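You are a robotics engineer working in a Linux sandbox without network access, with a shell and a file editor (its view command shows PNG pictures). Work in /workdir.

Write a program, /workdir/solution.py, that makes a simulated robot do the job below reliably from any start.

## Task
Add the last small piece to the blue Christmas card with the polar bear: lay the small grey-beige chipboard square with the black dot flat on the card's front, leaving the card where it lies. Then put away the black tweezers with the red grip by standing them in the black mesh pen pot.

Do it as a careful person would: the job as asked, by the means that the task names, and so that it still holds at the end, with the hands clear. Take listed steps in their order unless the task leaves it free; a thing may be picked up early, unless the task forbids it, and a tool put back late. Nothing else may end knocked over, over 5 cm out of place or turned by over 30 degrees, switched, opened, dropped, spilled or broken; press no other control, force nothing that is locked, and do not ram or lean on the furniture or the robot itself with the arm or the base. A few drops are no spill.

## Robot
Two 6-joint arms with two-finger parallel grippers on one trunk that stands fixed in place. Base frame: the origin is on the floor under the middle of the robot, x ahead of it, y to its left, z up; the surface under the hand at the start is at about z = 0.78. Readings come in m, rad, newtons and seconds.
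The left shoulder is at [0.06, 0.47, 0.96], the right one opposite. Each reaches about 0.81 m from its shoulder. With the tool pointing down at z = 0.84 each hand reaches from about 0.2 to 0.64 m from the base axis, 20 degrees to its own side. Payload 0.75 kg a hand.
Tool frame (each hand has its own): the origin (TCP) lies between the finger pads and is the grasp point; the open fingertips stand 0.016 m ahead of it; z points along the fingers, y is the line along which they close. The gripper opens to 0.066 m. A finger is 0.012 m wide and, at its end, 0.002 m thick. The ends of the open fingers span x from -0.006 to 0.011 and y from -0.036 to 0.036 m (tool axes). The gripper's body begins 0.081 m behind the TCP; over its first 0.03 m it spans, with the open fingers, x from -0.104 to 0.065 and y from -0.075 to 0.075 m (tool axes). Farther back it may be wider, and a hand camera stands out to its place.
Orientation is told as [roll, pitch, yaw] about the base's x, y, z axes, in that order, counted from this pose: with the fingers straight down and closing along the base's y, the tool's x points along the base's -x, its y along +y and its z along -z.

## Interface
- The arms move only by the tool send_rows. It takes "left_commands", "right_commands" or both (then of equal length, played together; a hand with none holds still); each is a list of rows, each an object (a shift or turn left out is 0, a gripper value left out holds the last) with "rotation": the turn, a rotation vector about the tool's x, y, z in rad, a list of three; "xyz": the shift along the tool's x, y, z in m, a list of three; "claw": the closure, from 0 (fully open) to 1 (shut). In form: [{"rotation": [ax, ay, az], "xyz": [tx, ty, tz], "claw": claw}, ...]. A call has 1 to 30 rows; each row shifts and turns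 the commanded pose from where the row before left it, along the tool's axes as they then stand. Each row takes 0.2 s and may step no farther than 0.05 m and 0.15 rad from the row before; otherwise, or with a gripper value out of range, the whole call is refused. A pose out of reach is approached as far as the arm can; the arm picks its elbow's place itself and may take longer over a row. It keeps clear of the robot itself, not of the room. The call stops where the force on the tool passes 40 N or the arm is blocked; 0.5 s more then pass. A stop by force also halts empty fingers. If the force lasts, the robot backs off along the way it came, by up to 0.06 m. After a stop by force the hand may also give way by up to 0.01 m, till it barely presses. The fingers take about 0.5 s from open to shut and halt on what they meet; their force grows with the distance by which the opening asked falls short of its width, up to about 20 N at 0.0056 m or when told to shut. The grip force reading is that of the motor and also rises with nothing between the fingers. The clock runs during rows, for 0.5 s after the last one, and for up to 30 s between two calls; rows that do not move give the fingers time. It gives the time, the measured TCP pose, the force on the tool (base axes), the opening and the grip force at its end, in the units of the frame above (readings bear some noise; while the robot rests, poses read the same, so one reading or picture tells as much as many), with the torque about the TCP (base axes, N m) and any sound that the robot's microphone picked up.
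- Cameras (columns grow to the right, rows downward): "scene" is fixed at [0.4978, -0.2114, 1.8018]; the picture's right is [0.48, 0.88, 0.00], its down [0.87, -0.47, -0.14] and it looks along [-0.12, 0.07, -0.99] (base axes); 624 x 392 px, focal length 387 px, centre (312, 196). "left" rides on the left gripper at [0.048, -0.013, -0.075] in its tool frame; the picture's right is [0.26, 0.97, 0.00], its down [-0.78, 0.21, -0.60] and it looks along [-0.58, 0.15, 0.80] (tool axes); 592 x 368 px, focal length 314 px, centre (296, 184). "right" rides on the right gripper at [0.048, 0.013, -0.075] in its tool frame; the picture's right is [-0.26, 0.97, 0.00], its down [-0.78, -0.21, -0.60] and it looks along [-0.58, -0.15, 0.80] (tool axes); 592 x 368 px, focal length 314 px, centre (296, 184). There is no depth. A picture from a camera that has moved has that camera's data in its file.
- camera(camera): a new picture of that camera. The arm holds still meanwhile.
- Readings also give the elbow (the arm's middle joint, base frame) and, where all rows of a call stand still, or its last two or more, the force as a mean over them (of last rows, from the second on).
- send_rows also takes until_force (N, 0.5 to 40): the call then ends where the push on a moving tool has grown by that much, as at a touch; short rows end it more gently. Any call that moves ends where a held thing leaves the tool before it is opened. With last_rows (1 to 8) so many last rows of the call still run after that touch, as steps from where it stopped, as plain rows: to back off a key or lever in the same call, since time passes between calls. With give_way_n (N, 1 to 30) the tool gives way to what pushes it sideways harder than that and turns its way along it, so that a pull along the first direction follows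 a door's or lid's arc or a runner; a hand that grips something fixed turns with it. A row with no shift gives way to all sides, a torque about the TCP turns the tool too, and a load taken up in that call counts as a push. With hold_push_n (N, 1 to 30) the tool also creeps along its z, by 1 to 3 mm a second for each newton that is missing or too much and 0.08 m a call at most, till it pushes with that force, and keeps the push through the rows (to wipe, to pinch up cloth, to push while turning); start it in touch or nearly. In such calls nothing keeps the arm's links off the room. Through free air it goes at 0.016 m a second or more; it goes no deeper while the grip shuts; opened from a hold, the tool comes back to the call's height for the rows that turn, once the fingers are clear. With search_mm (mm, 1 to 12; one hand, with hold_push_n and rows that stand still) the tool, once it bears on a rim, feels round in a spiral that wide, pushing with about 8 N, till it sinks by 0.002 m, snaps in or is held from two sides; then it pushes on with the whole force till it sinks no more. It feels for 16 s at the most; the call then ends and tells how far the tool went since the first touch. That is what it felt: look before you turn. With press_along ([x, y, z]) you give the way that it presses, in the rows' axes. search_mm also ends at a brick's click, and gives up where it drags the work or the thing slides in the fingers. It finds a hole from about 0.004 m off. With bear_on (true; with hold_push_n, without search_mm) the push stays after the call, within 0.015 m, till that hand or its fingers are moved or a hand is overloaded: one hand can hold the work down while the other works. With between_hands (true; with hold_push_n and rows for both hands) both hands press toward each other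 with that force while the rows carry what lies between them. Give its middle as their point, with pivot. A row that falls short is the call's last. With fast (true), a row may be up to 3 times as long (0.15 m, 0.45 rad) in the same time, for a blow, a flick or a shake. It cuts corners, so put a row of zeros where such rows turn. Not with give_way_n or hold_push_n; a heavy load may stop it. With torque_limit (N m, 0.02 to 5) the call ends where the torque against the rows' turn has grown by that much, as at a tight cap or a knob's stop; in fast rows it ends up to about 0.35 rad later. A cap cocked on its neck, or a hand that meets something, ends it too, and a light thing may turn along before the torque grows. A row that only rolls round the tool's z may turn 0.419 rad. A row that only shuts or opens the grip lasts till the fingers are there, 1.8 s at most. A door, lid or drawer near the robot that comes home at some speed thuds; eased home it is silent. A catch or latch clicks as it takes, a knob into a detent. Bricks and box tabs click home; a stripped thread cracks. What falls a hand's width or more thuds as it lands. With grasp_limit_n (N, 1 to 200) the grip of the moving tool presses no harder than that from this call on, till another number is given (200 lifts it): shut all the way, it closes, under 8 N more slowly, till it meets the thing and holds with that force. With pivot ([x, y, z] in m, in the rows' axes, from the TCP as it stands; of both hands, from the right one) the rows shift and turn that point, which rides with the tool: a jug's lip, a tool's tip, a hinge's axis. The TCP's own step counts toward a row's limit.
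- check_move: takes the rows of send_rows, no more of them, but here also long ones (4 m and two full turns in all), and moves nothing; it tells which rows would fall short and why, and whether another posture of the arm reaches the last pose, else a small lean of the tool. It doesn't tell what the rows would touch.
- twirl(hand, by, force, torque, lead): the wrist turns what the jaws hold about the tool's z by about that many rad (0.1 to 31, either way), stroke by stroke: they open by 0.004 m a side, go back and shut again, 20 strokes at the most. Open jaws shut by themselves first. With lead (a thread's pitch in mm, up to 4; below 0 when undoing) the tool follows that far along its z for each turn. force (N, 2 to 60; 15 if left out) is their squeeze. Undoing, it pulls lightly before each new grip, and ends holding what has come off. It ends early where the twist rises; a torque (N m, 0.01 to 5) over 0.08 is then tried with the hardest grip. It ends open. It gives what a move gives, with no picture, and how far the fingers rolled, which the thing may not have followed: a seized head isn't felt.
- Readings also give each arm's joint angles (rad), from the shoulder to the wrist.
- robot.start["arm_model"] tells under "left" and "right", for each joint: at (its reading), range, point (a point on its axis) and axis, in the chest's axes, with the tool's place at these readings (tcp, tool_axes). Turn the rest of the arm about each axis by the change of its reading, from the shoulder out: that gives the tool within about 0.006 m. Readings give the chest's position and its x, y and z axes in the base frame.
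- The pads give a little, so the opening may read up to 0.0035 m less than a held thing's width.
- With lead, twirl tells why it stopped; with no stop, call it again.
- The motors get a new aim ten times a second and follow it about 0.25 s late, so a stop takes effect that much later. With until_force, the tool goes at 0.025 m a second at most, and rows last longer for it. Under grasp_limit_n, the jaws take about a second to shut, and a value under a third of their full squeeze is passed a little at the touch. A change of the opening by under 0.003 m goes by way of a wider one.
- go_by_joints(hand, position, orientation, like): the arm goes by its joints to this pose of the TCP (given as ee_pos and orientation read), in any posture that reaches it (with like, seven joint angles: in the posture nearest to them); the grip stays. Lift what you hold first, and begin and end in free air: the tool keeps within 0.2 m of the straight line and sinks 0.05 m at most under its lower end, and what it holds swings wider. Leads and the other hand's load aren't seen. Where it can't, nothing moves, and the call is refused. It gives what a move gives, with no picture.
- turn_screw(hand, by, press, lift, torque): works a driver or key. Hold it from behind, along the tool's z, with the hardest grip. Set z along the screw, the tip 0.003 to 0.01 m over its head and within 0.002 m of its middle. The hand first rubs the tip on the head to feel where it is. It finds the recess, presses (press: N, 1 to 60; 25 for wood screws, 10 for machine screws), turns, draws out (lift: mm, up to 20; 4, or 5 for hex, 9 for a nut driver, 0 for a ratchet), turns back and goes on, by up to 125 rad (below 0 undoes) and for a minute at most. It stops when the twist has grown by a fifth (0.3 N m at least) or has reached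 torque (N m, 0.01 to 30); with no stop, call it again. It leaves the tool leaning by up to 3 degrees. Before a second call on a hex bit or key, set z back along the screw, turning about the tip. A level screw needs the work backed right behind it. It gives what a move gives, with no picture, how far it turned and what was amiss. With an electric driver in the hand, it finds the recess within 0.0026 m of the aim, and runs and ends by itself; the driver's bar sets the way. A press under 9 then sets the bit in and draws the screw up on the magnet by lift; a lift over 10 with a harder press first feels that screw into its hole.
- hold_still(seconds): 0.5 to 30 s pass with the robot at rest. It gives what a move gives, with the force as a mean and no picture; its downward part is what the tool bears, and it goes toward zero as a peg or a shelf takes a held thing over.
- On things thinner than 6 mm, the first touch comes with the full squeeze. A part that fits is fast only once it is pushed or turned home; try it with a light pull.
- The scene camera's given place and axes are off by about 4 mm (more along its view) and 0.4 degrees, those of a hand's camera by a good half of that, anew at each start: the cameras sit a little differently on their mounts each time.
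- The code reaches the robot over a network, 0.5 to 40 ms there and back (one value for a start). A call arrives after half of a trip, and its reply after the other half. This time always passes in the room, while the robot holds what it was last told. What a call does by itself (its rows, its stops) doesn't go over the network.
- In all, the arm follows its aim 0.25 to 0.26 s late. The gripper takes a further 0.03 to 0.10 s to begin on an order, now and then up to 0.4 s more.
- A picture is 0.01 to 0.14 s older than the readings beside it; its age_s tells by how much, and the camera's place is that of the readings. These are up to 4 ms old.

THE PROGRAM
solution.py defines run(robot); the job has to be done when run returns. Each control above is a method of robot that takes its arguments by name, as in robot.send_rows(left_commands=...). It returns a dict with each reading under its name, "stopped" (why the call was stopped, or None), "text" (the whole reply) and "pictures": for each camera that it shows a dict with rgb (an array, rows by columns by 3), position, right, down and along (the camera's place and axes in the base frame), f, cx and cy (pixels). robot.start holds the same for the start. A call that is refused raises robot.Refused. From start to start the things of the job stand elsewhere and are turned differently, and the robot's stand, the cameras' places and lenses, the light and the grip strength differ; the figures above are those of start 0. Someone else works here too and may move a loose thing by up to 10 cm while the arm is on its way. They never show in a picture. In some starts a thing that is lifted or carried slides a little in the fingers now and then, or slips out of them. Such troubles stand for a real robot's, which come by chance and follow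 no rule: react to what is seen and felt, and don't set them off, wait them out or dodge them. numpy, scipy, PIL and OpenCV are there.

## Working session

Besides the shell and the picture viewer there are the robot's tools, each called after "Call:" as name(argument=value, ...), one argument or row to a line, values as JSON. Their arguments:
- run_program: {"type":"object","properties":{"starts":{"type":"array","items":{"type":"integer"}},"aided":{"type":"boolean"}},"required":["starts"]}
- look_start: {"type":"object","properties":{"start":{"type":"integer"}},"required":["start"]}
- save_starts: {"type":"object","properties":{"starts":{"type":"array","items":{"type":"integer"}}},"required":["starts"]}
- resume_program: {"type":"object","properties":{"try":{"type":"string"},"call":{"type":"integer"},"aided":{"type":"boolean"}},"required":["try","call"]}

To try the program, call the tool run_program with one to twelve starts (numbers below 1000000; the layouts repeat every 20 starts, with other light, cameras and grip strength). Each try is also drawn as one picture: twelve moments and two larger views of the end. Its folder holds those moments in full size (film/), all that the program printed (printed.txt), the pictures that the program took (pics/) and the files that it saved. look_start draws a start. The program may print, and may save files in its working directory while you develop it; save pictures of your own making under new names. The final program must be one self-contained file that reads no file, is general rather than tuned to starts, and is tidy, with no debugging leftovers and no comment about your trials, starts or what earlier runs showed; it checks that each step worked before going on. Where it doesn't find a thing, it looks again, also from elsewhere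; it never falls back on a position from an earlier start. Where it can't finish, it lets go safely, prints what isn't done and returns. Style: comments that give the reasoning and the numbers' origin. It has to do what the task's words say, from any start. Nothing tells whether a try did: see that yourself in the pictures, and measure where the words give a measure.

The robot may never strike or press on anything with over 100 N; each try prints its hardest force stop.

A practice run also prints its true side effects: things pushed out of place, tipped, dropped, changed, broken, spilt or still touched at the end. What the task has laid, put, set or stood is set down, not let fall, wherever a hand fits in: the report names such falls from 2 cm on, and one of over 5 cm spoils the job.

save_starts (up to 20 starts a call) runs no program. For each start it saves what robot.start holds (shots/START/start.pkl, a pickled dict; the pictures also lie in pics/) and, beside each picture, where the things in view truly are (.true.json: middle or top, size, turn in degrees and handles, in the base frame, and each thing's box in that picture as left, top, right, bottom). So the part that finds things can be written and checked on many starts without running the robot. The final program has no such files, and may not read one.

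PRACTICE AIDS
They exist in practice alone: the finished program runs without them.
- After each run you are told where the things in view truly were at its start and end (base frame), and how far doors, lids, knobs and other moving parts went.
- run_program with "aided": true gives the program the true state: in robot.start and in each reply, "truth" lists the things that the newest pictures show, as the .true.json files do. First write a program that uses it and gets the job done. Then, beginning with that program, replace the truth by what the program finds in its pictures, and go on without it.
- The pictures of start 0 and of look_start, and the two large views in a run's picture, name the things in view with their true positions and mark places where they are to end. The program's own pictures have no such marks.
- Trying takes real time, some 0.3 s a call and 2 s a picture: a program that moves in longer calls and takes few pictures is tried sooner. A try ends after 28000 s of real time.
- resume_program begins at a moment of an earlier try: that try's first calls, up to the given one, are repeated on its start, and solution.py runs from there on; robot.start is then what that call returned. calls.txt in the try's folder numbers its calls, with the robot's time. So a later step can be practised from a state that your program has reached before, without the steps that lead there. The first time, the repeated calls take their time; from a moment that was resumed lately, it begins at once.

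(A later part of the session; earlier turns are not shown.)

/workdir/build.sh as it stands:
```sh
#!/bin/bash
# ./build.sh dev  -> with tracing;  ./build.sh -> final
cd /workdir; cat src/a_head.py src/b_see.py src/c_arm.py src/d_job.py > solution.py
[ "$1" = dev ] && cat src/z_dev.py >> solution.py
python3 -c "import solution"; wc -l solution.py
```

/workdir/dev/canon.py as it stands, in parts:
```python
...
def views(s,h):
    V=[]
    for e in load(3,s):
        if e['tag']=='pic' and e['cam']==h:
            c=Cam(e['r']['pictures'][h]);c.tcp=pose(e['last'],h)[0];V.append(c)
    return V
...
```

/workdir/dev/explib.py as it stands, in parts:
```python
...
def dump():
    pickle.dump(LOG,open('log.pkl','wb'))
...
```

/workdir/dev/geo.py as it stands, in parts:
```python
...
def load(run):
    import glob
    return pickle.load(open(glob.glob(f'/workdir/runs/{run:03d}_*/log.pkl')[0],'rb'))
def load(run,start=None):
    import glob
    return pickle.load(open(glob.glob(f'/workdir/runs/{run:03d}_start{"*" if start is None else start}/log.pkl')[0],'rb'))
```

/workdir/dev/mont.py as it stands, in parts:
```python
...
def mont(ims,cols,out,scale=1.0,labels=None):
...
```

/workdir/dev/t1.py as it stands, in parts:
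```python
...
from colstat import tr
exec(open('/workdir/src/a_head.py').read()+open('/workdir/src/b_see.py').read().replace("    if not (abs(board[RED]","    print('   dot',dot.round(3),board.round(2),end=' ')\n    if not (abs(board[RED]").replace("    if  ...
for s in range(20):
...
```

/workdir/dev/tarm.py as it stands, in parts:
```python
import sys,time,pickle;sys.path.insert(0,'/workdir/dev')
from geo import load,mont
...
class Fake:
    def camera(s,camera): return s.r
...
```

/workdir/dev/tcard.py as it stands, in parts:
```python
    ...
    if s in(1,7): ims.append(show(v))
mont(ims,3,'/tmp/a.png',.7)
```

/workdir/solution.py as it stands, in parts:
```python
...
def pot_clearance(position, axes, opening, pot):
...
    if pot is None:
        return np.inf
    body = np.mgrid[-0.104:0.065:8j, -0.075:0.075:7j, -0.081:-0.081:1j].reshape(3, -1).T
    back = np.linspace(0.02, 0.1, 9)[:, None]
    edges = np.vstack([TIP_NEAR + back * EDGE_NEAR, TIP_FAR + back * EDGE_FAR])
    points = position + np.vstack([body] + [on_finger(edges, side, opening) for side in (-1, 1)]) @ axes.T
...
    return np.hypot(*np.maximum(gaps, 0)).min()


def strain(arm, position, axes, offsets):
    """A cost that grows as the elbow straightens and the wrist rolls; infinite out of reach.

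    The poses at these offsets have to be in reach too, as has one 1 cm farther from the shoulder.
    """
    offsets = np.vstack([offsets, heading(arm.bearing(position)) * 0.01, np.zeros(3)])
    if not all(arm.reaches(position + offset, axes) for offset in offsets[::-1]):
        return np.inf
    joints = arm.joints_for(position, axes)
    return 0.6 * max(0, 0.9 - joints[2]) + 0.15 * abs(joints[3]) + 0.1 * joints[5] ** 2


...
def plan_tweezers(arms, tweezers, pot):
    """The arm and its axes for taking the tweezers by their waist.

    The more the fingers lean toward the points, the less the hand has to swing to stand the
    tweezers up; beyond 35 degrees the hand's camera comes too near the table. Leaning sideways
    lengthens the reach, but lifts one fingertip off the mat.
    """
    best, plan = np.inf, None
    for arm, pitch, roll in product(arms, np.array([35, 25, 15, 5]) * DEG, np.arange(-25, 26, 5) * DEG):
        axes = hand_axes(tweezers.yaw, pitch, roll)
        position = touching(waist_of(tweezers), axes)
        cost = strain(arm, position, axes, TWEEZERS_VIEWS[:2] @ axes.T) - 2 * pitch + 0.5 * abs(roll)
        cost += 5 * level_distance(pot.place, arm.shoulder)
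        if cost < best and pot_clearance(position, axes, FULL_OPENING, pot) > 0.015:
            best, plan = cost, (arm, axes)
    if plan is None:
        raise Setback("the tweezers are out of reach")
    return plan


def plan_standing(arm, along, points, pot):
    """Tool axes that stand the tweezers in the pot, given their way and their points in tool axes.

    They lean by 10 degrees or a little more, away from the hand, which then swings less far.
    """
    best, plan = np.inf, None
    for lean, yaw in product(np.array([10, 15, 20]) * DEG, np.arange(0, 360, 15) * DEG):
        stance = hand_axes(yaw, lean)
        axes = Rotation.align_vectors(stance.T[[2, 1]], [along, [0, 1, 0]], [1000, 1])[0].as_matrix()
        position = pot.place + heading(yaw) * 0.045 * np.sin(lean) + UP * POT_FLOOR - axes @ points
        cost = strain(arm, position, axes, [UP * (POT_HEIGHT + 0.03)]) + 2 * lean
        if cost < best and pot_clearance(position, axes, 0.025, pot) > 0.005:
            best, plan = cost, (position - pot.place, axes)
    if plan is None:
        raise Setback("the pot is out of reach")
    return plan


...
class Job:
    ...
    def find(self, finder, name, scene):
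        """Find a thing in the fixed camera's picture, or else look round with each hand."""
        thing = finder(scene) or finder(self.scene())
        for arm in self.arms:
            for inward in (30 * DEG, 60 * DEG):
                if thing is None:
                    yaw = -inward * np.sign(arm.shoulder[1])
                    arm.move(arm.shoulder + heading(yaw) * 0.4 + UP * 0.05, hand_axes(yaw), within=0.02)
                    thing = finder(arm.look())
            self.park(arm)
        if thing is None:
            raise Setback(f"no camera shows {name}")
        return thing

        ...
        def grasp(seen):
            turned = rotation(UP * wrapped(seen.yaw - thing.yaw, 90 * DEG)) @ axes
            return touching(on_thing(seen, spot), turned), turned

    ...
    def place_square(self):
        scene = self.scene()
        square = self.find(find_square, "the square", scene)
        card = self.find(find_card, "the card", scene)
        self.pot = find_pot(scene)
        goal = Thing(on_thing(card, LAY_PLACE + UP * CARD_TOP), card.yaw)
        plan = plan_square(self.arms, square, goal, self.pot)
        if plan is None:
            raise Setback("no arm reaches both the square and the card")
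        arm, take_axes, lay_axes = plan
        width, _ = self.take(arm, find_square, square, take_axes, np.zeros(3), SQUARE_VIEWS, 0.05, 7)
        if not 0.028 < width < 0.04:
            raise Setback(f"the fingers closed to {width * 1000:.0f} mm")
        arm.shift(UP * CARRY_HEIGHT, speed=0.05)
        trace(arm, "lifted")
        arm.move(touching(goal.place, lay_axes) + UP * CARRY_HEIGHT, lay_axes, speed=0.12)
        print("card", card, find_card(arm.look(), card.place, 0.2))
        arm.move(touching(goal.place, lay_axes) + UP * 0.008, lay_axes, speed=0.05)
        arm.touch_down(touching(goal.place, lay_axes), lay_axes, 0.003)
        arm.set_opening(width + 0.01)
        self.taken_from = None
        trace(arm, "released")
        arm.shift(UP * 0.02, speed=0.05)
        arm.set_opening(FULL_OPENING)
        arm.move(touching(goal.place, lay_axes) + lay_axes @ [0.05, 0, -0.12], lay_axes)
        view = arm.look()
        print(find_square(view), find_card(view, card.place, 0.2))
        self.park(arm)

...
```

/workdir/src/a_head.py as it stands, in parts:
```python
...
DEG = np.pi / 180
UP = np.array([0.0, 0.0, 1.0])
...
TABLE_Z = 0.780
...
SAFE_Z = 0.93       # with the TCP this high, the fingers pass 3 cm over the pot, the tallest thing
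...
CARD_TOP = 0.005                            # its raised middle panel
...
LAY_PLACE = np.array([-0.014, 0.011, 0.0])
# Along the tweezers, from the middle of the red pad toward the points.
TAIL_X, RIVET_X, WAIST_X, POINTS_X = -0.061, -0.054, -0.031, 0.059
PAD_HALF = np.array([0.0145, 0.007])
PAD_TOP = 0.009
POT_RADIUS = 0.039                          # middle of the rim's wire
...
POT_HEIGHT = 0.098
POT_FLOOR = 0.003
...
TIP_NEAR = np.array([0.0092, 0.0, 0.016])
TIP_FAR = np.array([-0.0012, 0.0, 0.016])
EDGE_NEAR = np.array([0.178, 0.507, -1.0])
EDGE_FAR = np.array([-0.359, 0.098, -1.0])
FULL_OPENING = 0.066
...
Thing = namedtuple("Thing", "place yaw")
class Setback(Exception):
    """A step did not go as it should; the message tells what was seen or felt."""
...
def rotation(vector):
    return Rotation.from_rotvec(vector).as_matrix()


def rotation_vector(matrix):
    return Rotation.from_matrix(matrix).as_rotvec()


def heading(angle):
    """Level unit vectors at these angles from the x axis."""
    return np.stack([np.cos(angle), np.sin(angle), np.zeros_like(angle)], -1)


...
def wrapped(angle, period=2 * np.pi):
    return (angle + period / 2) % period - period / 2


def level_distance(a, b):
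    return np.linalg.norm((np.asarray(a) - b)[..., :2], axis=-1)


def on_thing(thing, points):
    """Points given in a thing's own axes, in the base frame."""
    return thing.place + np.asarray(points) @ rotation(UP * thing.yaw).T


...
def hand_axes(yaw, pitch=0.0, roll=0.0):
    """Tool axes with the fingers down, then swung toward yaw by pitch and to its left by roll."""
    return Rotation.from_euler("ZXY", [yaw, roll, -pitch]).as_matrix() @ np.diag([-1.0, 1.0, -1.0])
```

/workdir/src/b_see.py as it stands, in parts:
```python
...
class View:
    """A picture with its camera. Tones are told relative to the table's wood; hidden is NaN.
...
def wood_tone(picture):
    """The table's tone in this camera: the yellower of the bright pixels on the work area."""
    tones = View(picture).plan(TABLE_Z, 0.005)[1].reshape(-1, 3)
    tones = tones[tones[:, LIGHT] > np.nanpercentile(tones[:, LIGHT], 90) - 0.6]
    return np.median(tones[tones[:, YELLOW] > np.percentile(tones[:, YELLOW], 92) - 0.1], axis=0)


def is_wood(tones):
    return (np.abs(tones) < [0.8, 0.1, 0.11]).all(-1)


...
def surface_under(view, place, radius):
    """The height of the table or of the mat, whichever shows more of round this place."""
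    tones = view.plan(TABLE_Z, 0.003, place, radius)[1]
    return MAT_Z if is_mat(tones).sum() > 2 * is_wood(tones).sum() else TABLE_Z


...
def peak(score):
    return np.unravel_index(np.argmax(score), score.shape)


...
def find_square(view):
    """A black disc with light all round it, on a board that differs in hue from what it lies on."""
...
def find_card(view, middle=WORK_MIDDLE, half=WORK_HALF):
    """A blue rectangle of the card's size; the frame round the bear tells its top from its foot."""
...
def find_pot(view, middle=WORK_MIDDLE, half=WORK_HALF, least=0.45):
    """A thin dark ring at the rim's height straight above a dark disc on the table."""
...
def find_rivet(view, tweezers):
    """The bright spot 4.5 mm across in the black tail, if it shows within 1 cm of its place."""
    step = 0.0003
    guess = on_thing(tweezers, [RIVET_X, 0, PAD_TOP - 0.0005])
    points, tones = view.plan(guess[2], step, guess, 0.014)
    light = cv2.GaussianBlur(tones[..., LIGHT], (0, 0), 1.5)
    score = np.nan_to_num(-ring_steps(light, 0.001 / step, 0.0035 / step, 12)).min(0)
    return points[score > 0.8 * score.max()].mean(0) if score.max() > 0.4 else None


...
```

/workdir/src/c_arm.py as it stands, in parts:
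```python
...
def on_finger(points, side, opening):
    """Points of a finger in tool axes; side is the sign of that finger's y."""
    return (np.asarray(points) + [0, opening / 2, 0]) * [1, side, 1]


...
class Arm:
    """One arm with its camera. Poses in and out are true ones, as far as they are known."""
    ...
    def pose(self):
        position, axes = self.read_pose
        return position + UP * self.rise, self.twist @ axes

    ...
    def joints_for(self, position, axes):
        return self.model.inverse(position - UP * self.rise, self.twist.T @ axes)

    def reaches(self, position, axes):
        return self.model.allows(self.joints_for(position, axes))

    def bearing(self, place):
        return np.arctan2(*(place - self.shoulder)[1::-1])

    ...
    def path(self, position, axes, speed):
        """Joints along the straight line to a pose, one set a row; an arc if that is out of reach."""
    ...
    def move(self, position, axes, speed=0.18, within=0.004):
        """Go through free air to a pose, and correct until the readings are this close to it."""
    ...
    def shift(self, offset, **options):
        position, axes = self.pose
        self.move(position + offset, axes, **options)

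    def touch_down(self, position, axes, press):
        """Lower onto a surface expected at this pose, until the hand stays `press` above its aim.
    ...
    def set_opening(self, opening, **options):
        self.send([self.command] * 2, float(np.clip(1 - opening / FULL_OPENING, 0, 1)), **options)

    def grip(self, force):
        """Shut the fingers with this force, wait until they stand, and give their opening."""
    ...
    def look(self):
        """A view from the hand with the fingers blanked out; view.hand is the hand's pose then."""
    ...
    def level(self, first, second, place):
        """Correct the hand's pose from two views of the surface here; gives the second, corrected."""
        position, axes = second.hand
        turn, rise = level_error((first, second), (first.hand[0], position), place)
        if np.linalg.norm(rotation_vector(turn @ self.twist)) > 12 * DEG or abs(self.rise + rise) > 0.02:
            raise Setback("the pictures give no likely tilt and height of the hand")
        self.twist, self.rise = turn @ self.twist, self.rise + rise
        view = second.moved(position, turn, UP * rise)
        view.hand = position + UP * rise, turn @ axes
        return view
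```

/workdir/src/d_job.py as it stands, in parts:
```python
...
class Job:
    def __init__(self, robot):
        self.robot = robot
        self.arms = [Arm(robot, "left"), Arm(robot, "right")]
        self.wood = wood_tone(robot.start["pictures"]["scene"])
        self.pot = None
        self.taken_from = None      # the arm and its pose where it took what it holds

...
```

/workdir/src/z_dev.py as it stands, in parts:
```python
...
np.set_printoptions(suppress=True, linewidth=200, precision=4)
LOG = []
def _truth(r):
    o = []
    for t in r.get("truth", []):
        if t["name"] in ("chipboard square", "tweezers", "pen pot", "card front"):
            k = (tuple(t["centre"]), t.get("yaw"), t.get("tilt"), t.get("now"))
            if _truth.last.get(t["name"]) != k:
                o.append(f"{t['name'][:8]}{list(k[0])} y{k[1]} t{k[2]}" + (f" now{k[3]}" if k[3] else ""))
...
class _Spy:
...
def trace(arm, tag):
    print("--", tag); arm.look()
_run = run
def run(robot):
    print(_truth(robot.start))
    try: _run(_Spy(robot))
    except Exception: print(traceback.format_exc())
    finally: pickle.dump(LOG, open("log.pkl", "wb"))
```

```bash
cd /workdir; head -72 runs/004_start4/printed.txt | cut -c1-190; cat > dev/pics.py <<'E'
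import sys;sys.path.insert(0,'/workdir/dev')
from geo import *
run,start,cols,scale=int(sys.argv[1]),sys.argv[2],int(sys.argv[3]),float(sys.argv[4])
L=load(run,start);ims=[]
for e in L:
    if e['tag']=='pic' and (len(sys.argv)==5 or str(e['n']) in sys.argv[5:]):
        im=np.ascontiguousarray(e['r']['pictures'][e['cam']]['rgb'][...,::-1]);cv2.putText(im,str(e['n']),(5,25),0,.8,(0,255,255),2);ims.append(im)
mont(ims,cols,'/tmp/a.png',scale)
E
cat dev/mont.py; python3 dev/pics.py 4 4 3 0.8 55 57 60 63 65 67 71 73 79
```

```text
chipboar[0.397, 0.176, 0.781] y-56.0 t0 tweezers[0.688, -0.189, 0.791] y-99.0 t2 pen pot[0.422, -0.325, 0.829] y-126.0 t0 card fro[0.393, 0.021, 0.782] yNone tNone
#1(1) t5.5 l move to [0.25   0.5201 1.1   ] err [-1.2  2.5  0. ] deg [-0.1  0.   0. ] F [-7.7, -4.2, -8.8] w66.0/0.0  
#2(1) t6.4 l set_opening  w66.0/0.0  
#3(1) t10.3 r move to [ 0.2498 -0.5199  1.1   ] err [-0.8 -0.2 -0.4] deg [0.4 0.1 0.1] F [2.3, 0.5, -8.8] w66.0/0.1  
#4(1) t11.3 r set_opening  w66.0/0.0  
    find_square [395.4 174.9 780. ] y307.0
    find_card [392.  20. 780.] y28.0
    find_pot [ 418. -330.  780.] y0.0
#6(1) t17.1 l move to [0.3798 0.1957 0.93  ] err [0.5 0.6 0.9] deg [-0.3 -0.4  0.3] F [-9.9, 8.9, -0.3] w66.0/0.1  
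#7(1) t18.4 l move to [0.3798 0.1957 0.896 ] err [-2.2  0.8 -1.6] deg [ 0.1  0.2 -0.1] F [1.8, -0.8, 6.4] w66.0/0.0  
#8(1) t18.4 l look  w66.0/0.0  
    find_square [395.4 170.3 780. ] y306.6
#9(1) t19.9 l move to [0.3978 0.1671 0.851 ] err [-0.5  0.3 -0.9] deg [ 0.3  0.4 -0.1] F [-9.9, 10.1, 2.4] w66.0/0.1  
#10(1) t19.9 l look  w66.0/0.1  
#10(0) t19.9 l level twist [ 2.   0.3 -0.1] rise -1.6 w66.0/0.1  
    find_square [393.7 174.4 780. ] y306.7
#11(1) t21.6 l set_opening  w50.0/0.1  
#13(2) t24.4 l move to [0.3961 0.1712 0.809 ] err [-0.8 -1.  -0. ] deg [-0.4 -0.1 -0.1] F [11.3, -11.6, -5.5] w50.0/0.0  
#14(1) t24.4 l look  w50.0/0.0  
    find_square [395.3 174.9 780. ] y306.7
#15(1) t25.8 l move to [0.3977 0.1717 0.809 ] err [ 0.2 -0.1 -0.5] deg [-0.1 -0.   0. ] F [-7.9, 6.8, 2.7] w50.0/0.1  
#16(1) t25.8 l look  w50.0/0.1  
    find_square [395.3 174.8 780. ] y307.0
#17(1) t27.9 l touch_down to [0.3977 0.1716 0.796 ] err [-0.7  0.8 -0.2] deg [ 0.2  0.2 -0.1] F [-1.8, 3.0, 15.3] w50.0/0.0  
-- down
#18(1) t27.9 l look  w50.0/0.0  
#19(1) t30.2 l set_opening  w35.6/6.6  chipboar[0.396, 0.172, 0.781] y-55.0 t1
#20(1) t31.2 l set_opening  w35.6/6.5  
#20(2) t31.2 l grip  w35.6/6.5  
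#21(1) t32.9 l move to [0.3957 0.1684 0.8259] err [0.7 0.6 0.7] deg [ 0.1 -0.1  0. ] F [2.4, -1.5, -9.0] w35.6/6.5  chipboar[0.397, 0.172, 0.811] y-55.0 t1
-- lifted
#22(1) t32.9 l look  w35.6/6.5  
#23(1) t36.1 l move to [0.3764 0.0196 0.831 ] err [-0.3  0.5 -0.1] deg [ 0.  -0.1  0.2] F [-12.5, 19.3, 1.6] w35.6/6.6  chipboar[0.378, 0.024, 0.815] y-64.0 t1
#24(1) t36.1 l look  w35.6/6.6  
    find_card [386.  20. 780.] y28.0
card Thing(place=array([0.392, 0.02 , 0.78 ]), yaw=np.float64(0.4886921905584123)) Thing(place=array([0.386, 0.02 , 0.78 ]), yaw=np.float64(0.4886921905584123))
#25(1) t38.1 l move to [0.3764 0.0196 0.809 ] err [ 0.3 -0.5  0.4] deg [-0.  -0.2  0.2] F [2.2, -2.2, 4.8] w35.6/6.6  chipboar[0.378, 0.023, 0.793] y-64.0 t1
#26(1) t39.8 l touch_down to [0.3764 0.0196 0.801 ] err [-1.2  0.2 -0. ] deg [-0.2  0.1 -0.3] F [-8.9, 13.0, 9.5] w35.6/6.5  chipboar[0.377, 0.024, 0.785] y-64.0 t1 card fro[0.392, 0.021, 0.
#27(1) t41.0 l set_opening  w45.2/0.1  chipboar[0.375, 0.022, 0.785] y-64.0 t0 card fro[0.39, 0.019, 0.782] yNone tNone
-- released
#28(1) t41.0 l look  w45.2/0.1  
#29(1) t42.3 l move to [0.3776 0.02   0.8212] err [-0.1  0.1  0.9] deg [0.1 0.1 0.1] F [1.0, -0.9, -8.6] w45.6/0.0  chipboar[0.374, 0.022, 0.785] y-64.0 t0
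#30(1) t43.4 l set_opening  w65.6/0.0  
#31(1) t45.2 l move to [0.3529 0.0638 0.921 ] err [ 0.7 -0.8  0.6] deg [-0.5 -0.4 -0.3] F [11.5, -17.2, -1.6] w65.6/0.1  
#32(1) t45.2 l look  w65.6/0.1  
    find_square [369.8  22.2 786. ] y298.0
    find_card [384.  22. 780.] y28.0
Thing(place=array([0.3698, 0.0222, 0.786 ]), yaw=np.float64(5.201439869057773)) Thing(place=array([0.384, 0.022, 0.78 ]), yaw=np.float64(0.4886921905584123))
#33(1) t47.1 l move to [0.3535 0.0631 0.93  ] err [ 0.5  0.4 -1.3] deg [0.4 0.2 0.1] F [1.8, -1.9, -7.7] w65.6/0.1  
#34(1) t51.5 l move to [0.25   0.5201 1.1   ] err [ 0.7  0.5 -1. ] deg [-0.5  0.  -0.2] F [-6.9, -3.2, -7.8] w65.6/0.0  
#35(1) t52.4 l set_opening  w65.6/0.1  
#36(1) t53.4 r set_opening  w66.0/0.1  
    find_tweezers [ 685.6 -197.5  786. ] y77.0
    find_pot [ 418. -330.  780.] y0.0
#38(1) t59.1 r move to [ 0.6092 -0.3585  0.93  ] err [ 0.1  0.2 -1.8] deg [-0.1  0.2 -0.3] F [-18.9, -1.1, 1.1] w66.0/0.1  
#39(1) t60.4 r move to [ 0.6285 -0.3291  0.8845] err [0.2 0.1 0. ] deg [-0.  -0.   0.3] F [-19.4, -1.8, 2.7] w66.0/0.1  
#40(1) t60.4 r look  w66.0/0.1  
    find_tweezers [ 669. -200.  786.] y80.3
#41(1) t61.9 r move to [ 0.6361 -0.293   0.8492] err [ 2.2 -0.2 -0. ] deg [-0.1 -0.3 -0.2] F [-20.7, -3.3, 2.6] w66.0/0.1  
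#42(1) t61.9 r look  w66.0/0.1  
#42(0) t61.9 r level twist [ 1.8 -0.1 -3.2] rise 6.3 w66.0/0.1  
    find_tweezers [ 686.1 -177.3  786. ] y76.4
Setback: it is not where it was seen before
#43(1) t63.4 l set_opening  w65.6/0.1  
#44(1) t65.1 r move to [ 0.6053 -0.3446  0.93  ] err [-0.8  1.8 -3. ] deg [-0.1 -0.   0.3] F [21.4, 1.3, -4.1] w66.0/0.0  
#45(1) t70.2 r move to [ 0.2498 -0.5199  1.1   ] err [-1.4 -1.4 -0.7] deg [ 0.   0.1 -0.1] F [4.1, -0.1, -6.6] w66.0/0.0  
#46(1) t71.2 r set_opening  w66.0/0.1  
    find_tweezers [ 685.6 -197.6  786. ] y77.1
    find_pot [ 418. -330.  780.] y0.0
#48(1) t76.8 r move to [ 0.6093 -0.3587  0.93  ] err [-0.5  0.3  0.6] deg [ 0.2  0.3 -0.3] F [-18.3, -1.0, 0.2] w66.0/0.0  
#49(1) t78.1 r move to [ 0.6286 -0.3292  0.8845] err [-0.8 -0.5 -0.2] deg [ 0.2 -0.   0. ] F [-19.9, -2.3, 2.3] w66.0/0.1  
#50(1) t78.1 r look  w66.0/0.1  
import sys,glob,cv2,numpy as np
def mont(ims,cols,out,scale=1.0,labels=None):
    h=max(i.shape[0] for i in ims);w=max(i.shape[1] for i in ims)
    rows=(len(ims)+cols-1)//cols
    M=np.zeros((rows*h,cols*w,3),np.uint8)
    for k,i in enumerate(ims):
        if i.ndim==2: i=cv2.cvtColor(i,cv2.COLOR_GRAY2BGR)
        M[k//cols*h:k//cols*h+i.shape[0],k%cols*w:k%cols*w+i.shape[1]]=i
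        if labels: cv2.putText(M,labels[k],(k%cols*w+3,k//cols*h+14),0,0.45,(0,255,255),1)
    if scale!=1: M=cv2.resize(M,None,fx=scale,fy=scale,interpolation=cv2.INTER_AREA if scale<1 else cv2.INTER_CUBIC)
    cv2.imwrite(out,M)
if __name__=='__main__':
    fs=sys.argv[4:]
    mont([cv2.imread(f) for f in fs],int(sys.argv[1]),sys.argv[3],float(sys.argv[2]),[f.replace('runs/','').replace('pics/','') for f in fs])
```

View /tmp/a.png

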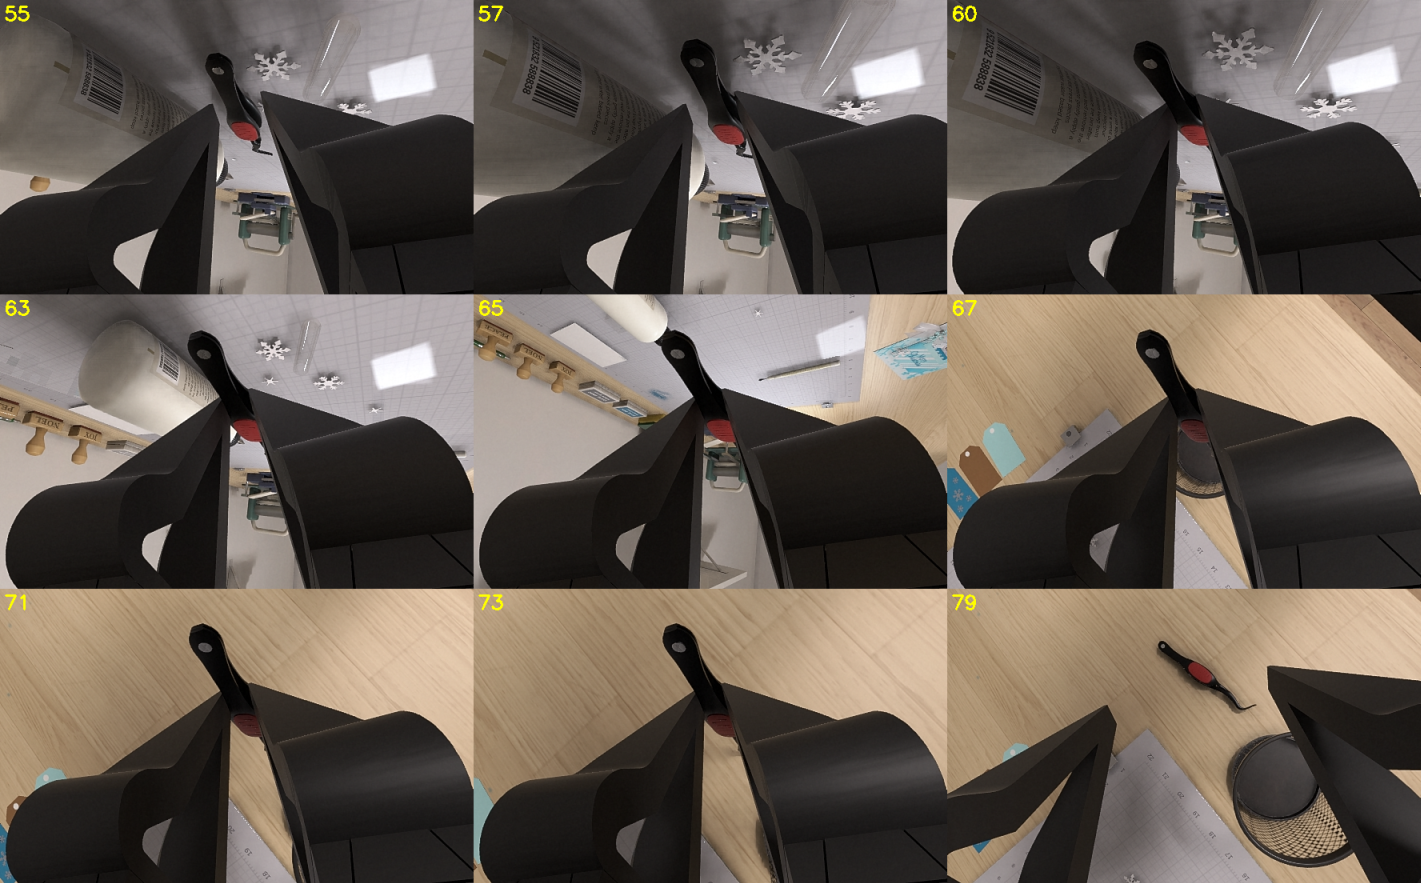

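```bash
cd /workdir; cat > src/d_job.py <<'E'

# ---------------------------------------------------------------- choosing poses

# How a thing is taken: where on it, with what opening and squeeze, and the widths that tell that
# it is held. The views are where the hand looks from, from the grasp pose in tool axes: two far
# enough apart to level it by, and one from just above.
Grasp = namedtuple("Grasp", "name finder spot opening force widths views")
# 7 mm to spare on each side of the board, and a squeeze light enough not to buckle it.
SQUARE = Grasp("the square", find_square, np.zeros(3), 0.05, 7, (0.029, 0.04),
               np.array([[0.03, 0, -0.10], [0, 0, -0.055], [0, 0, -0.013]]))
# The tweezers lie among other things: the fingers open only 5 mm wider a side than their waist,
# and the hand keeps farther back while they are still wide open.
TWEEZERS = Grasp("the tweezers", find_tweezers, WAIST, 0.02, 200, (0.004, 0.016),
                 np.array([[0.04, 0, -0.13], [0.025, 0, -0.075], [0.006, 0, -0.02]]))
CARRY_HEIGHT = 0.018                # of the square: over the card's bow, yet hardly a fall
OVER_POT = UP * (POT_HEIGHT + 0.02)  # from standing in the pot to where the points clear its rim


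def touching(place, axes, opening=0.0):
    """The TCP's position when the fingertips stand on a level surface, either side of this place."""
    corners = np.array([TIP_NEAR, TIP_FAR]) @ axes.T
    # An upright finger stands on its whole end, a leaning one on its lower corner.
    weights = np.exp(-corners[:, 2] / 0.003)
    lowest = corners[:, 2].min() - abs(axes[2, 1]) * opening / 2
    return place - np.r_[weights @ corners[:, :2] / weights.sum(), lowest]


def pot_clearance(position, axes, opening, pot):
    """The gap between the pot's wall and the fingers' edges or the front of the gripper's body."""
    if pot is None:
        return np.inf
    body = np.mgrid[-0.104:0.065:8j, -0.075:0.075:7j, -0.081:-0.081:1j].reshape(3, -1).T
    back = np.linspace(0, 0.1, 11)[:, None]
    edges = np.vstack([TIP_NEAR + back * EDGE_NEAR, TIP_FAR + back * EDGE_FAR])
    points = position + np.vstack([body] + [on_finger(edges, side, opening) for side in (-1, 1)]) @ axes.T
    gaps = [abs(level_distance(points, pot.place) - POT_RADIUS), points[:, 2] - pot.place[2] - POT_HEIGHT]
    return np.hypot(*np.maximum(gaps, 0)).min()


def strain(arm, position, axes, offsets):
    """A cost that grows as the elbow straightens and the wrist rolls; infinite out of reach.

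    The poses at these offsets have to be in reach too, as has one 1 cm farther from the shoulder.
    """
    offsets = np.vstack([np.zeros(3), heading(arm.bearing(position)) * 0.01, offsets])
    if not all(arm.reaches(position + offset, axes) for offset in offsets):
        return np.inf
    joints = arm.joints_for(position, axes)
    return 0.6 * max(0, 0.9 - joints[2]) + 0.15 * abs(joints[3]) + 0.1 * joints[5] ** 2


def easiest_yaw(arm, thing, pitch, turns, pot):
    """The cost and the hand's yaw for holding the square here, out of these turns from its sides."""
    def cost(turn):
        axes = hand_axes(thing.yaw + turn, pitch)
        position = touching(thing.place, axes)
        if pot_clearance(position, axes, FULL_OPENING, pot) < 0.012:
            return np.inf
        return strain(arm, position, axes, axes @ SQUARE.views[0]) + abs(wrapped(turn, 90 * DEG))
    return min((cost(turn), thing.yaw + turn) for turn in turns)


SIDE_TURNS = np.arange(0, 360, 90) * DEG
ALL_TURNS = np.arange(0, 360, 15) * DEG


def plan_square(arms, square, goal, pot):
    """The arm, yaw and pitch for taking the square so that it can be laid at the goal; or None.

    The hand may lean to reach farther, by the same angle at both ends so that the square stays flat.
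    """
    best, plan = np.inf, None
    for pitch, arm in product(np.array([0, 10, 20, 28, 35]) * DEG, arms):
        cost, yaw = easiest_yaw(arm, square, pitch, SIDE_TURNS, pot)
        if pitch + cost < best:
            cost += pitch + easiest_yaw(arm, goal, pitch, ALL_TURNS, pot)[0]
            if cost < best:
                best, plan = cost, (arm, yaw, pitch)
    return plan


def goal_on(card):
    return Thing(on_thing(card, LAY_PLACE + UP * CARD_TOP), card.yaw)


def handover_place(scene):
    """A patch of bare wood midway between the arms, where one can lay the square for the other."""
    points, tones = scene.plan(TABLE_Z, 0.004, (0.38, 0.0), 0.14)
    room = cv2.distanceTransform(np.pad(np.uint8(is_wood(tones)), 1), cv2.DIST_L2, 3)[1:-1, 1:-1] * 0.004
    if room.max() < 0.04:
        raise Setback("no arm reaches both the square and the card")
    return Thing(points[peak((room >= 0.04) - np.abs(points[..., 1]))], 0.0)


def plan_tweezers(arms, tweezers, pot):
    """The arm and its axes for taking the tweezers by their waist.

    The more the fingers lean toward the points, the less the hand has to swing to stand the
    tweezers up; beyond 35 degrees its camera comes too near the table. They also lean outward,
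    best by about 18 degrees: that lengthens the reach and keeps the hand off what lies beyond.
    """
    best, plan = np.inf, None
    for arm, pitch, roll in product(arms, np.array([35, 25, 15, 5]) * DEG, np.arange(-27, 28, 3) * DEG):
        axes = hand_axes(tweezers.yaw, pitch, roll)
        position = touching(on_thing(tweezers, WAIST), axes)
        outward = 18 * DEG * np.sin(arm.bearing(position) - tweezers.yaw)
        cost = abs(roll - outward) - 2 * pitch + 5 * level_distance(pot.place, arm.shoulder)
        if cost < best:
            cost += strain(arm, position, axes, TWEEZERS.views[:2] @ axes.T)
        if cost < best and pot_clearance(position, axes, FULL_OPENING, pot) > 0.012:
            best, plan = cost, (arm, axes)
    if plan is None:
        raise Setback("the tweezers are out of reach")
    return plan


def plan_standing(arm, tail, points, pot):
    """How the hand stands the tweezers in the pot, given their two ends in tool axes.

    They lean by 10 degrees or a little more, away from the hand, which then swings less far.
    Gives the hand's axes, and from the pot's foot: the TCP's place then, and a place to look from,
    off to the camera's side, where the shut fingers do not hide the pot.
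    """
    best, plan = np.inf, None
    along = (points - tail) / np.linalg.norm(points - tail)
    for lean, yaw in product(np.array([10, 15, 20]) * DEG, ALL_TURNS):
        axes = Rotation.align_vectors(hand_axes(yaw, lean).T[[2, 1]], [along, [0, 1, 0]], [1000, 1])[0]
        axes = axes.as_matrix()
        inside = -np.r_[(axes @ (tail + points) / 2)[:2], axes[2] @ points - POT_FLOOR]
        beside = inside + OVER_POT + 0.07 * heading(yaw) - 0.085 * np.sign(arm.mount[1]) * heading(yaw + 90 * DEG)
        cost = strain(arm, pot.place + inside, axes, [OVER_POT, beside - inside]) + 2 * lean
        if cost < best and pot_clearance(pot.place + inside, axes, 0.025, pot) > 0.006:
            best, plan = cost, (axes, inside, beside)
    if plan is None:
        raise Setback("the pot is out of reach")
    return plan


# ---------------------------------------------------------------- the job

class Job:
    def __init__(self, robot):
        self.robot = robot
        self.arms = [Arm(robot, "left"), Arm(robot, "right")]
        self.wood = wood_tone(robot.start["pictures"]["scene"])
        self.pot = None
        self.taken_from = {}    # for an arm that has gripped something: its pose there

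    def scene(self):
        return View(self.robot.camera(camera="scene")["pictures"]["scene"], self.wood)

    def park(self, arm):
        """Draw the hand back along its fingers and rest it where it hides none of the work."""
        position, axes = arm.pose
        rest = arm.shoulder + [0.19, 0.05 * np.sign(arm.shoulder[1]), 0.14]
        if position[2] < SAFE_Z - 0.01:
            arm.move(backed_off(position, axes), axes, within=0.02)
        arm.forget_level()
        if np.linalg.norm(position - rest) > 0.03:
            arm.move(rest, hand_axes(0.0), within=0.02)

    def find(self, finder, name, scene):
        """Find a thing in the fixed camera's picture, or else look round with each hand."""
        thing = finder(scene) or finder(self.scene())
        for arm in self.arms:
            for inward in (20 * DEG, 55 * DEG):
                if thing is None:
                    yaw = -inward * np.sign(arm.shoulder[1])
                    arm.move(arm.shoulder + heading(yaw) * 0.36 + UP * 0.05, hand_axes(yaw), within=0.02)
                    thing = finder(arm.look())
            self.park(arm)
        if thing is None:
            raise Setback(f"no camera shows {name}")
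        return thing

    def take(self, arm, grasp, thing, axes):
        """Close in on a thing by the hand's camera, stand the fingers beside it, and grip it."""
        def pose_at(seen):
            turned = rotation(UP * (seen.yaw - yaw)) @ axes
            return touching(on_thing(seen, grasp.spot), turned, grasp.opening), turned

        def look_from(offset, seen, **options):
            position, turned = pose_at(seen)
            arm.move(position + turned @ offset, turned, **options)
            return arm.look()

        def found_again(view, before, within):
            seen = grasp.finder(view)
            if seen is None or level_distance(on_thing(seen, grasp.spot), on_thing(before, grasp.spot)) > within:
                raise Setback(f"the hand does not see {grasp.name} at the same place as before")
            return Thing(seen.place, yaw + wrapped(seen.yaw - yaw, 90 * DEG))

        yaw = thing.yaw
        arm.move(backed_off(pose_at(thing)[0] + axes @ grasp.views[0], axes), axes, within=0.02)
        first = look_from(grasp.views[0], thing)
        thing = found_again(first, thing, 0.05)
        second = look_from(grasp.views[1], thing)
        thing = found_again(arm.level(first, second, thing.place), thing, 0.05)
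        arm.set_opening(grasp.opening)
        for _ in range(3):
            thing = found_again(look_from(grasp.views[2], thing, speed=0.08, within=0.002), thing, 0.012)
            position, turned = pose_at(thing)
            if level_distance(arm.pose[0], position + turned @ grasp.views[2]) < 0.0025:
                break
        arm.touch_down(position, turned, 0.003)
        trace(arm, "down")
        self.taken_from[arm] = arm.pose
        arm.grip(grasp.force)
        self.check_held(arm, grasp)
        return thing

    def check_held(self, arm, grasp):
        if not grasp.widths[0] < arm.opening < grasp.widths[1]:
            raise Setback(f"the fingers are {arm.opening * 1000:.0f} mm apart and do not hold {grasp.name}")

    def carry(self, arm, position, axes, speed=0.12):
        """Take what the hand holds straight to a pose, or over the pot if that is in the way."""
        start, start_axes = arm.pose
        turn = rotation_vector(axes @ start_axes.T)
        way = [(start + (position - start) * share, rotation(turn * share) @ start_axes)
               for share in np.linspace(0, 1, 25)]
        if min(pot_clearance(*pose, arm.opening, self.pot) for pose in way) < 0.01:
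            for point, point_axes in (way[0], way[-1]):
                arm.move(np.r_[point[:2], max(point[2], SAFE_Z)], point_axes, speed, within=0.02)
        arm.move(position, axes, speed)

    def set_down(self, arm, position, axes):
        """Feel for the surface, ease off so that the opening fingers drag nothing, and let go."""
        arm.move(position + UP * 0.007, axes, speed=0.05)
        arm.touch_down(position, axes, 0.0025)
        arm.shift(UP * 0.001, speed=0.02)
        trace(arm, "eased")
        arm.set_opening(arm.opening + 0.009)
        del self.taken_from[arm]
        arm.shift(UP * 0.015, speed=0.05)

    def clear_hands(self):
        """Put back whatever a hand still holds, and park both arms with open fingers."""
        for arm in self.arms:
            if arm in self.taken_from and arm.opening > 0.004:
                position, axes = self.taken_from[arm]
                self.carry(arm, position + UP * max(CARRY_HEIGHT, arm.pose[0][2] - position[2]), axes)
                self.set_down(arm, position, axes)
            self.taken_from.pop(arm, None)
            if arm.opening < 0.012:
                arm.set_opening(0.012)
            self.park(arm)
            if arm.opening < 0.06:
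                arm.set_opening(FULL_OPENING)

    def place_square(self):
        scene = self.scene()
        square = self.find(find_square, SQUARE.name, scene)
        card = self.find(find_card, "the card", scene)
        self.pot = find_pot(scene)
        plan = plan_square(self.arms, square, goal_on(card), self.pot)
        goal = goal_on(card) if plan else handover_place(scene)
        arm, yaw, pitch = plan or plan_square(self.arms, square, goal, self.pot) or (None,) * 3
        if arm is None:
            raise Setback("the square is out of reach")
        self.take(arm, SQUARE, square, hand_axes(yaw, pitch))
        arm.shift(UP * (CARRY_HEIGHT + CARD_TOP), speed=0.05)
        trace(arm, "lifted")
        for _ in range(4):
            self.check_held(arm, SQUARE)
            axes = hand_axes(easiest_yaw(arm, goal, pitch, ALL_TURNS, self.pot)[1], pitch)
            self.carry(arm, touching(goal.place, axes) + UP * CARRY_HEIGHT, axes)
            if plan is None:
                self.set_down(arm, touching(goal.place, axes), axes)
                raise Setback("the square has to change hands")
            seen = find_card(arm.look(), card.place, 0.2)
            if seen is None:
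                raise Setback("the card is no longer under the hand")
            # From so close the bear is hidden, so the card's top is taken to be where it was.
            card = Thing(seen.place, card.yaw + wrapped(seen.yaw - card.yaw, np.pi))
            before, goal = goal, goal_on(card)
            if level_distance(goal.place, before.place) < 0.015:
                break
        else:
            raise Setback("the card shows at another place each time")
        self.check_held(arm, SQUARE)
        self.set_down(arm, touching(goal.place, axes), axes)
        arm.set_opening(FULL_OPENING)
        arm.move(touching(goal.place, axes) + axes @ SQUARE.views[0], axes)
        view = arm.look()
        square, card = find_square(view), find_card(view, card.place, 0.2)
        if not (square and card and level_distance(square.place, goal_on(card).place) < 0.015):
            raise Setback("the square does not lie at its place on the card")

    def stow_tweezers(self):
        scene = self.scene()
        pot = self.pot = self.find(find_pot, "the pot", scene)
        tweezers = self.find(find_tweezers, TWEEZERS.name, scene)
        arm, axes = plan_tweezers(self.arms, tweezers, pot)
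        tweezers = self.take(arm, TWEEZERS, tweezers, axes)
        position, axes = arm.pose
        tail, points = (on_thing(tweezers, [TAIL, POINTS]) - position) @ axes
        trace(arm, "gripped")
        arm.shift(axes @ TWEEZERS.views[1], speed=0.06)
        trace(arm, "lifted")
        axes, inside, beside = plan_standing(arm, tail, points, pot)
        print("ends", tail, points)
        arm.move(np.r_[(0.7 * arm.pose[0] + 0.3 * pot.place)[:2], (pot.place + beside)[2] - 0.03], arm.pose[1], within=0.02)
        arm.move(pot.place + beside, axes)
        pot = find_pot(arm.look(), pot.place, 0.18)
        if pot is None:
            raise Setback("no pot")
        arm.move(pot.place + inside + OVER_POT, axes)
        trace(arm, "over")
        arm.move(pot.place + inside + UP * 0.06, axes, speed=0.08)
        trace(arm, "in")
        arm.move(pot.place + inside + UP * 0.004, axes, speed=0.05)
        trace(arm, "low")
        arm.set_opening(0.025)
        del self.taken_from[arm]
        trace(arm, "released")
        arm.shift(-axes[:, 2] * 0.03 + UP * 0.02, speed=0.05)
        arm.move(pot.place + inside + OVER_POT, axes)
        arm.set_opening(FULL_OPENING)
        trace(arm, "out")


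def backed_off(position, axes):
    """The place back along the fingers from which the hand is clear of everything on the table."""
    return position + axes[:, 2] * max(0.0, SAFE_Z - position[2]) / axes[2, 2]


def run(robot):
    job = Job(robot)
    for step in (job.place_square, job.stow_tweezers):
        for _ in range(3):
            try:
                job.clear_hands()
                step()
                break
            except Setback as why:
                print("Setback:", why)
    job.clear_hands()
E
python3 - <<'E'
p='/workdir/src/a_head.py';s=open(p).read()
s=s.replace('''# Along the tweezers, from the middle of the red pad toward the points.
TAIL_X, RIVET_X, WAIST_X, POINTS_X = -0.061, -0.054, -0.031, 0.059
''','''# On the tweezers, from under the middle of the red pad, with x along the handle.
TAIL = np.array([-0.061, 0.0, 0.005])
RIVET = np.array([-0.054, 0.0, 0.0085])
WAIST = np.array([-0.031, 0.0, 0.0])
POINTS = np.array([0.059, 0.012, 0.004])
''')
open(p,'w').write(s)
p='/workdir/src/b_see.py';s=open(p).read()
s=s.replace("on_thing(tweezers, [RIVET_X, 0, PAD_TOP - 0.0005])","on_thing(tweezers, RIVET)")
open(p,'w').write(s)
p='/workdir/src/c_arm.py';s=open(p).read()
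s=s.replace('''        position, axes = second.hand
        turn, rise''','''        position, axes = second.hand
        place = np.r_[place[:2], surface_under(first, place, 0.12)]
        turn, rise''')
s=s.rstrip('\n')+'''

    def forget_level(self):
        """The correction holds only near the posture in which it was found."""
        self.twist, self.rise = np.eye(3), 0.0

'''
open(p,'w').write(s)
p='/workdir/src/z_dev.py';s=open(p).read()
s=s.replace('''LOG = []
''','''LOG = []
import builtins
_TR = []
def print(*a):
    line = " ".join(str(x) for x in a); _TR.append(line)
    if not line.startswith(("#", "  ", "--", "ends", "chipb", "tweez", "pen p")) and line: builtins.print(line[:600] if "Trace" in line else line[:130])
''',1)
s=s.replace('''    try: _run(_Spy(robot))
''','''    spy = _Spy(robot)
    try: _run(spy); spy.camera(camera="scene"); print("# end", _truth(LOG[-1]["r"]))
''').replace('''    except Exception: print(traceback.format_exc())
    finally: pickle.dump(LOG, open("log.pkl", "wb"))''','''    except Exception: print("Trace", traceback.format_exc()[-550:])
    finally: pickle.dump(LOG, open("log.pkl", "wb")); open("trace.txt", "w").write("\\n".join(_TR) + "\\n")''')
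open(p,'w').write(s)
E
./build.sh dev
```

```text
1125 solution.py
```

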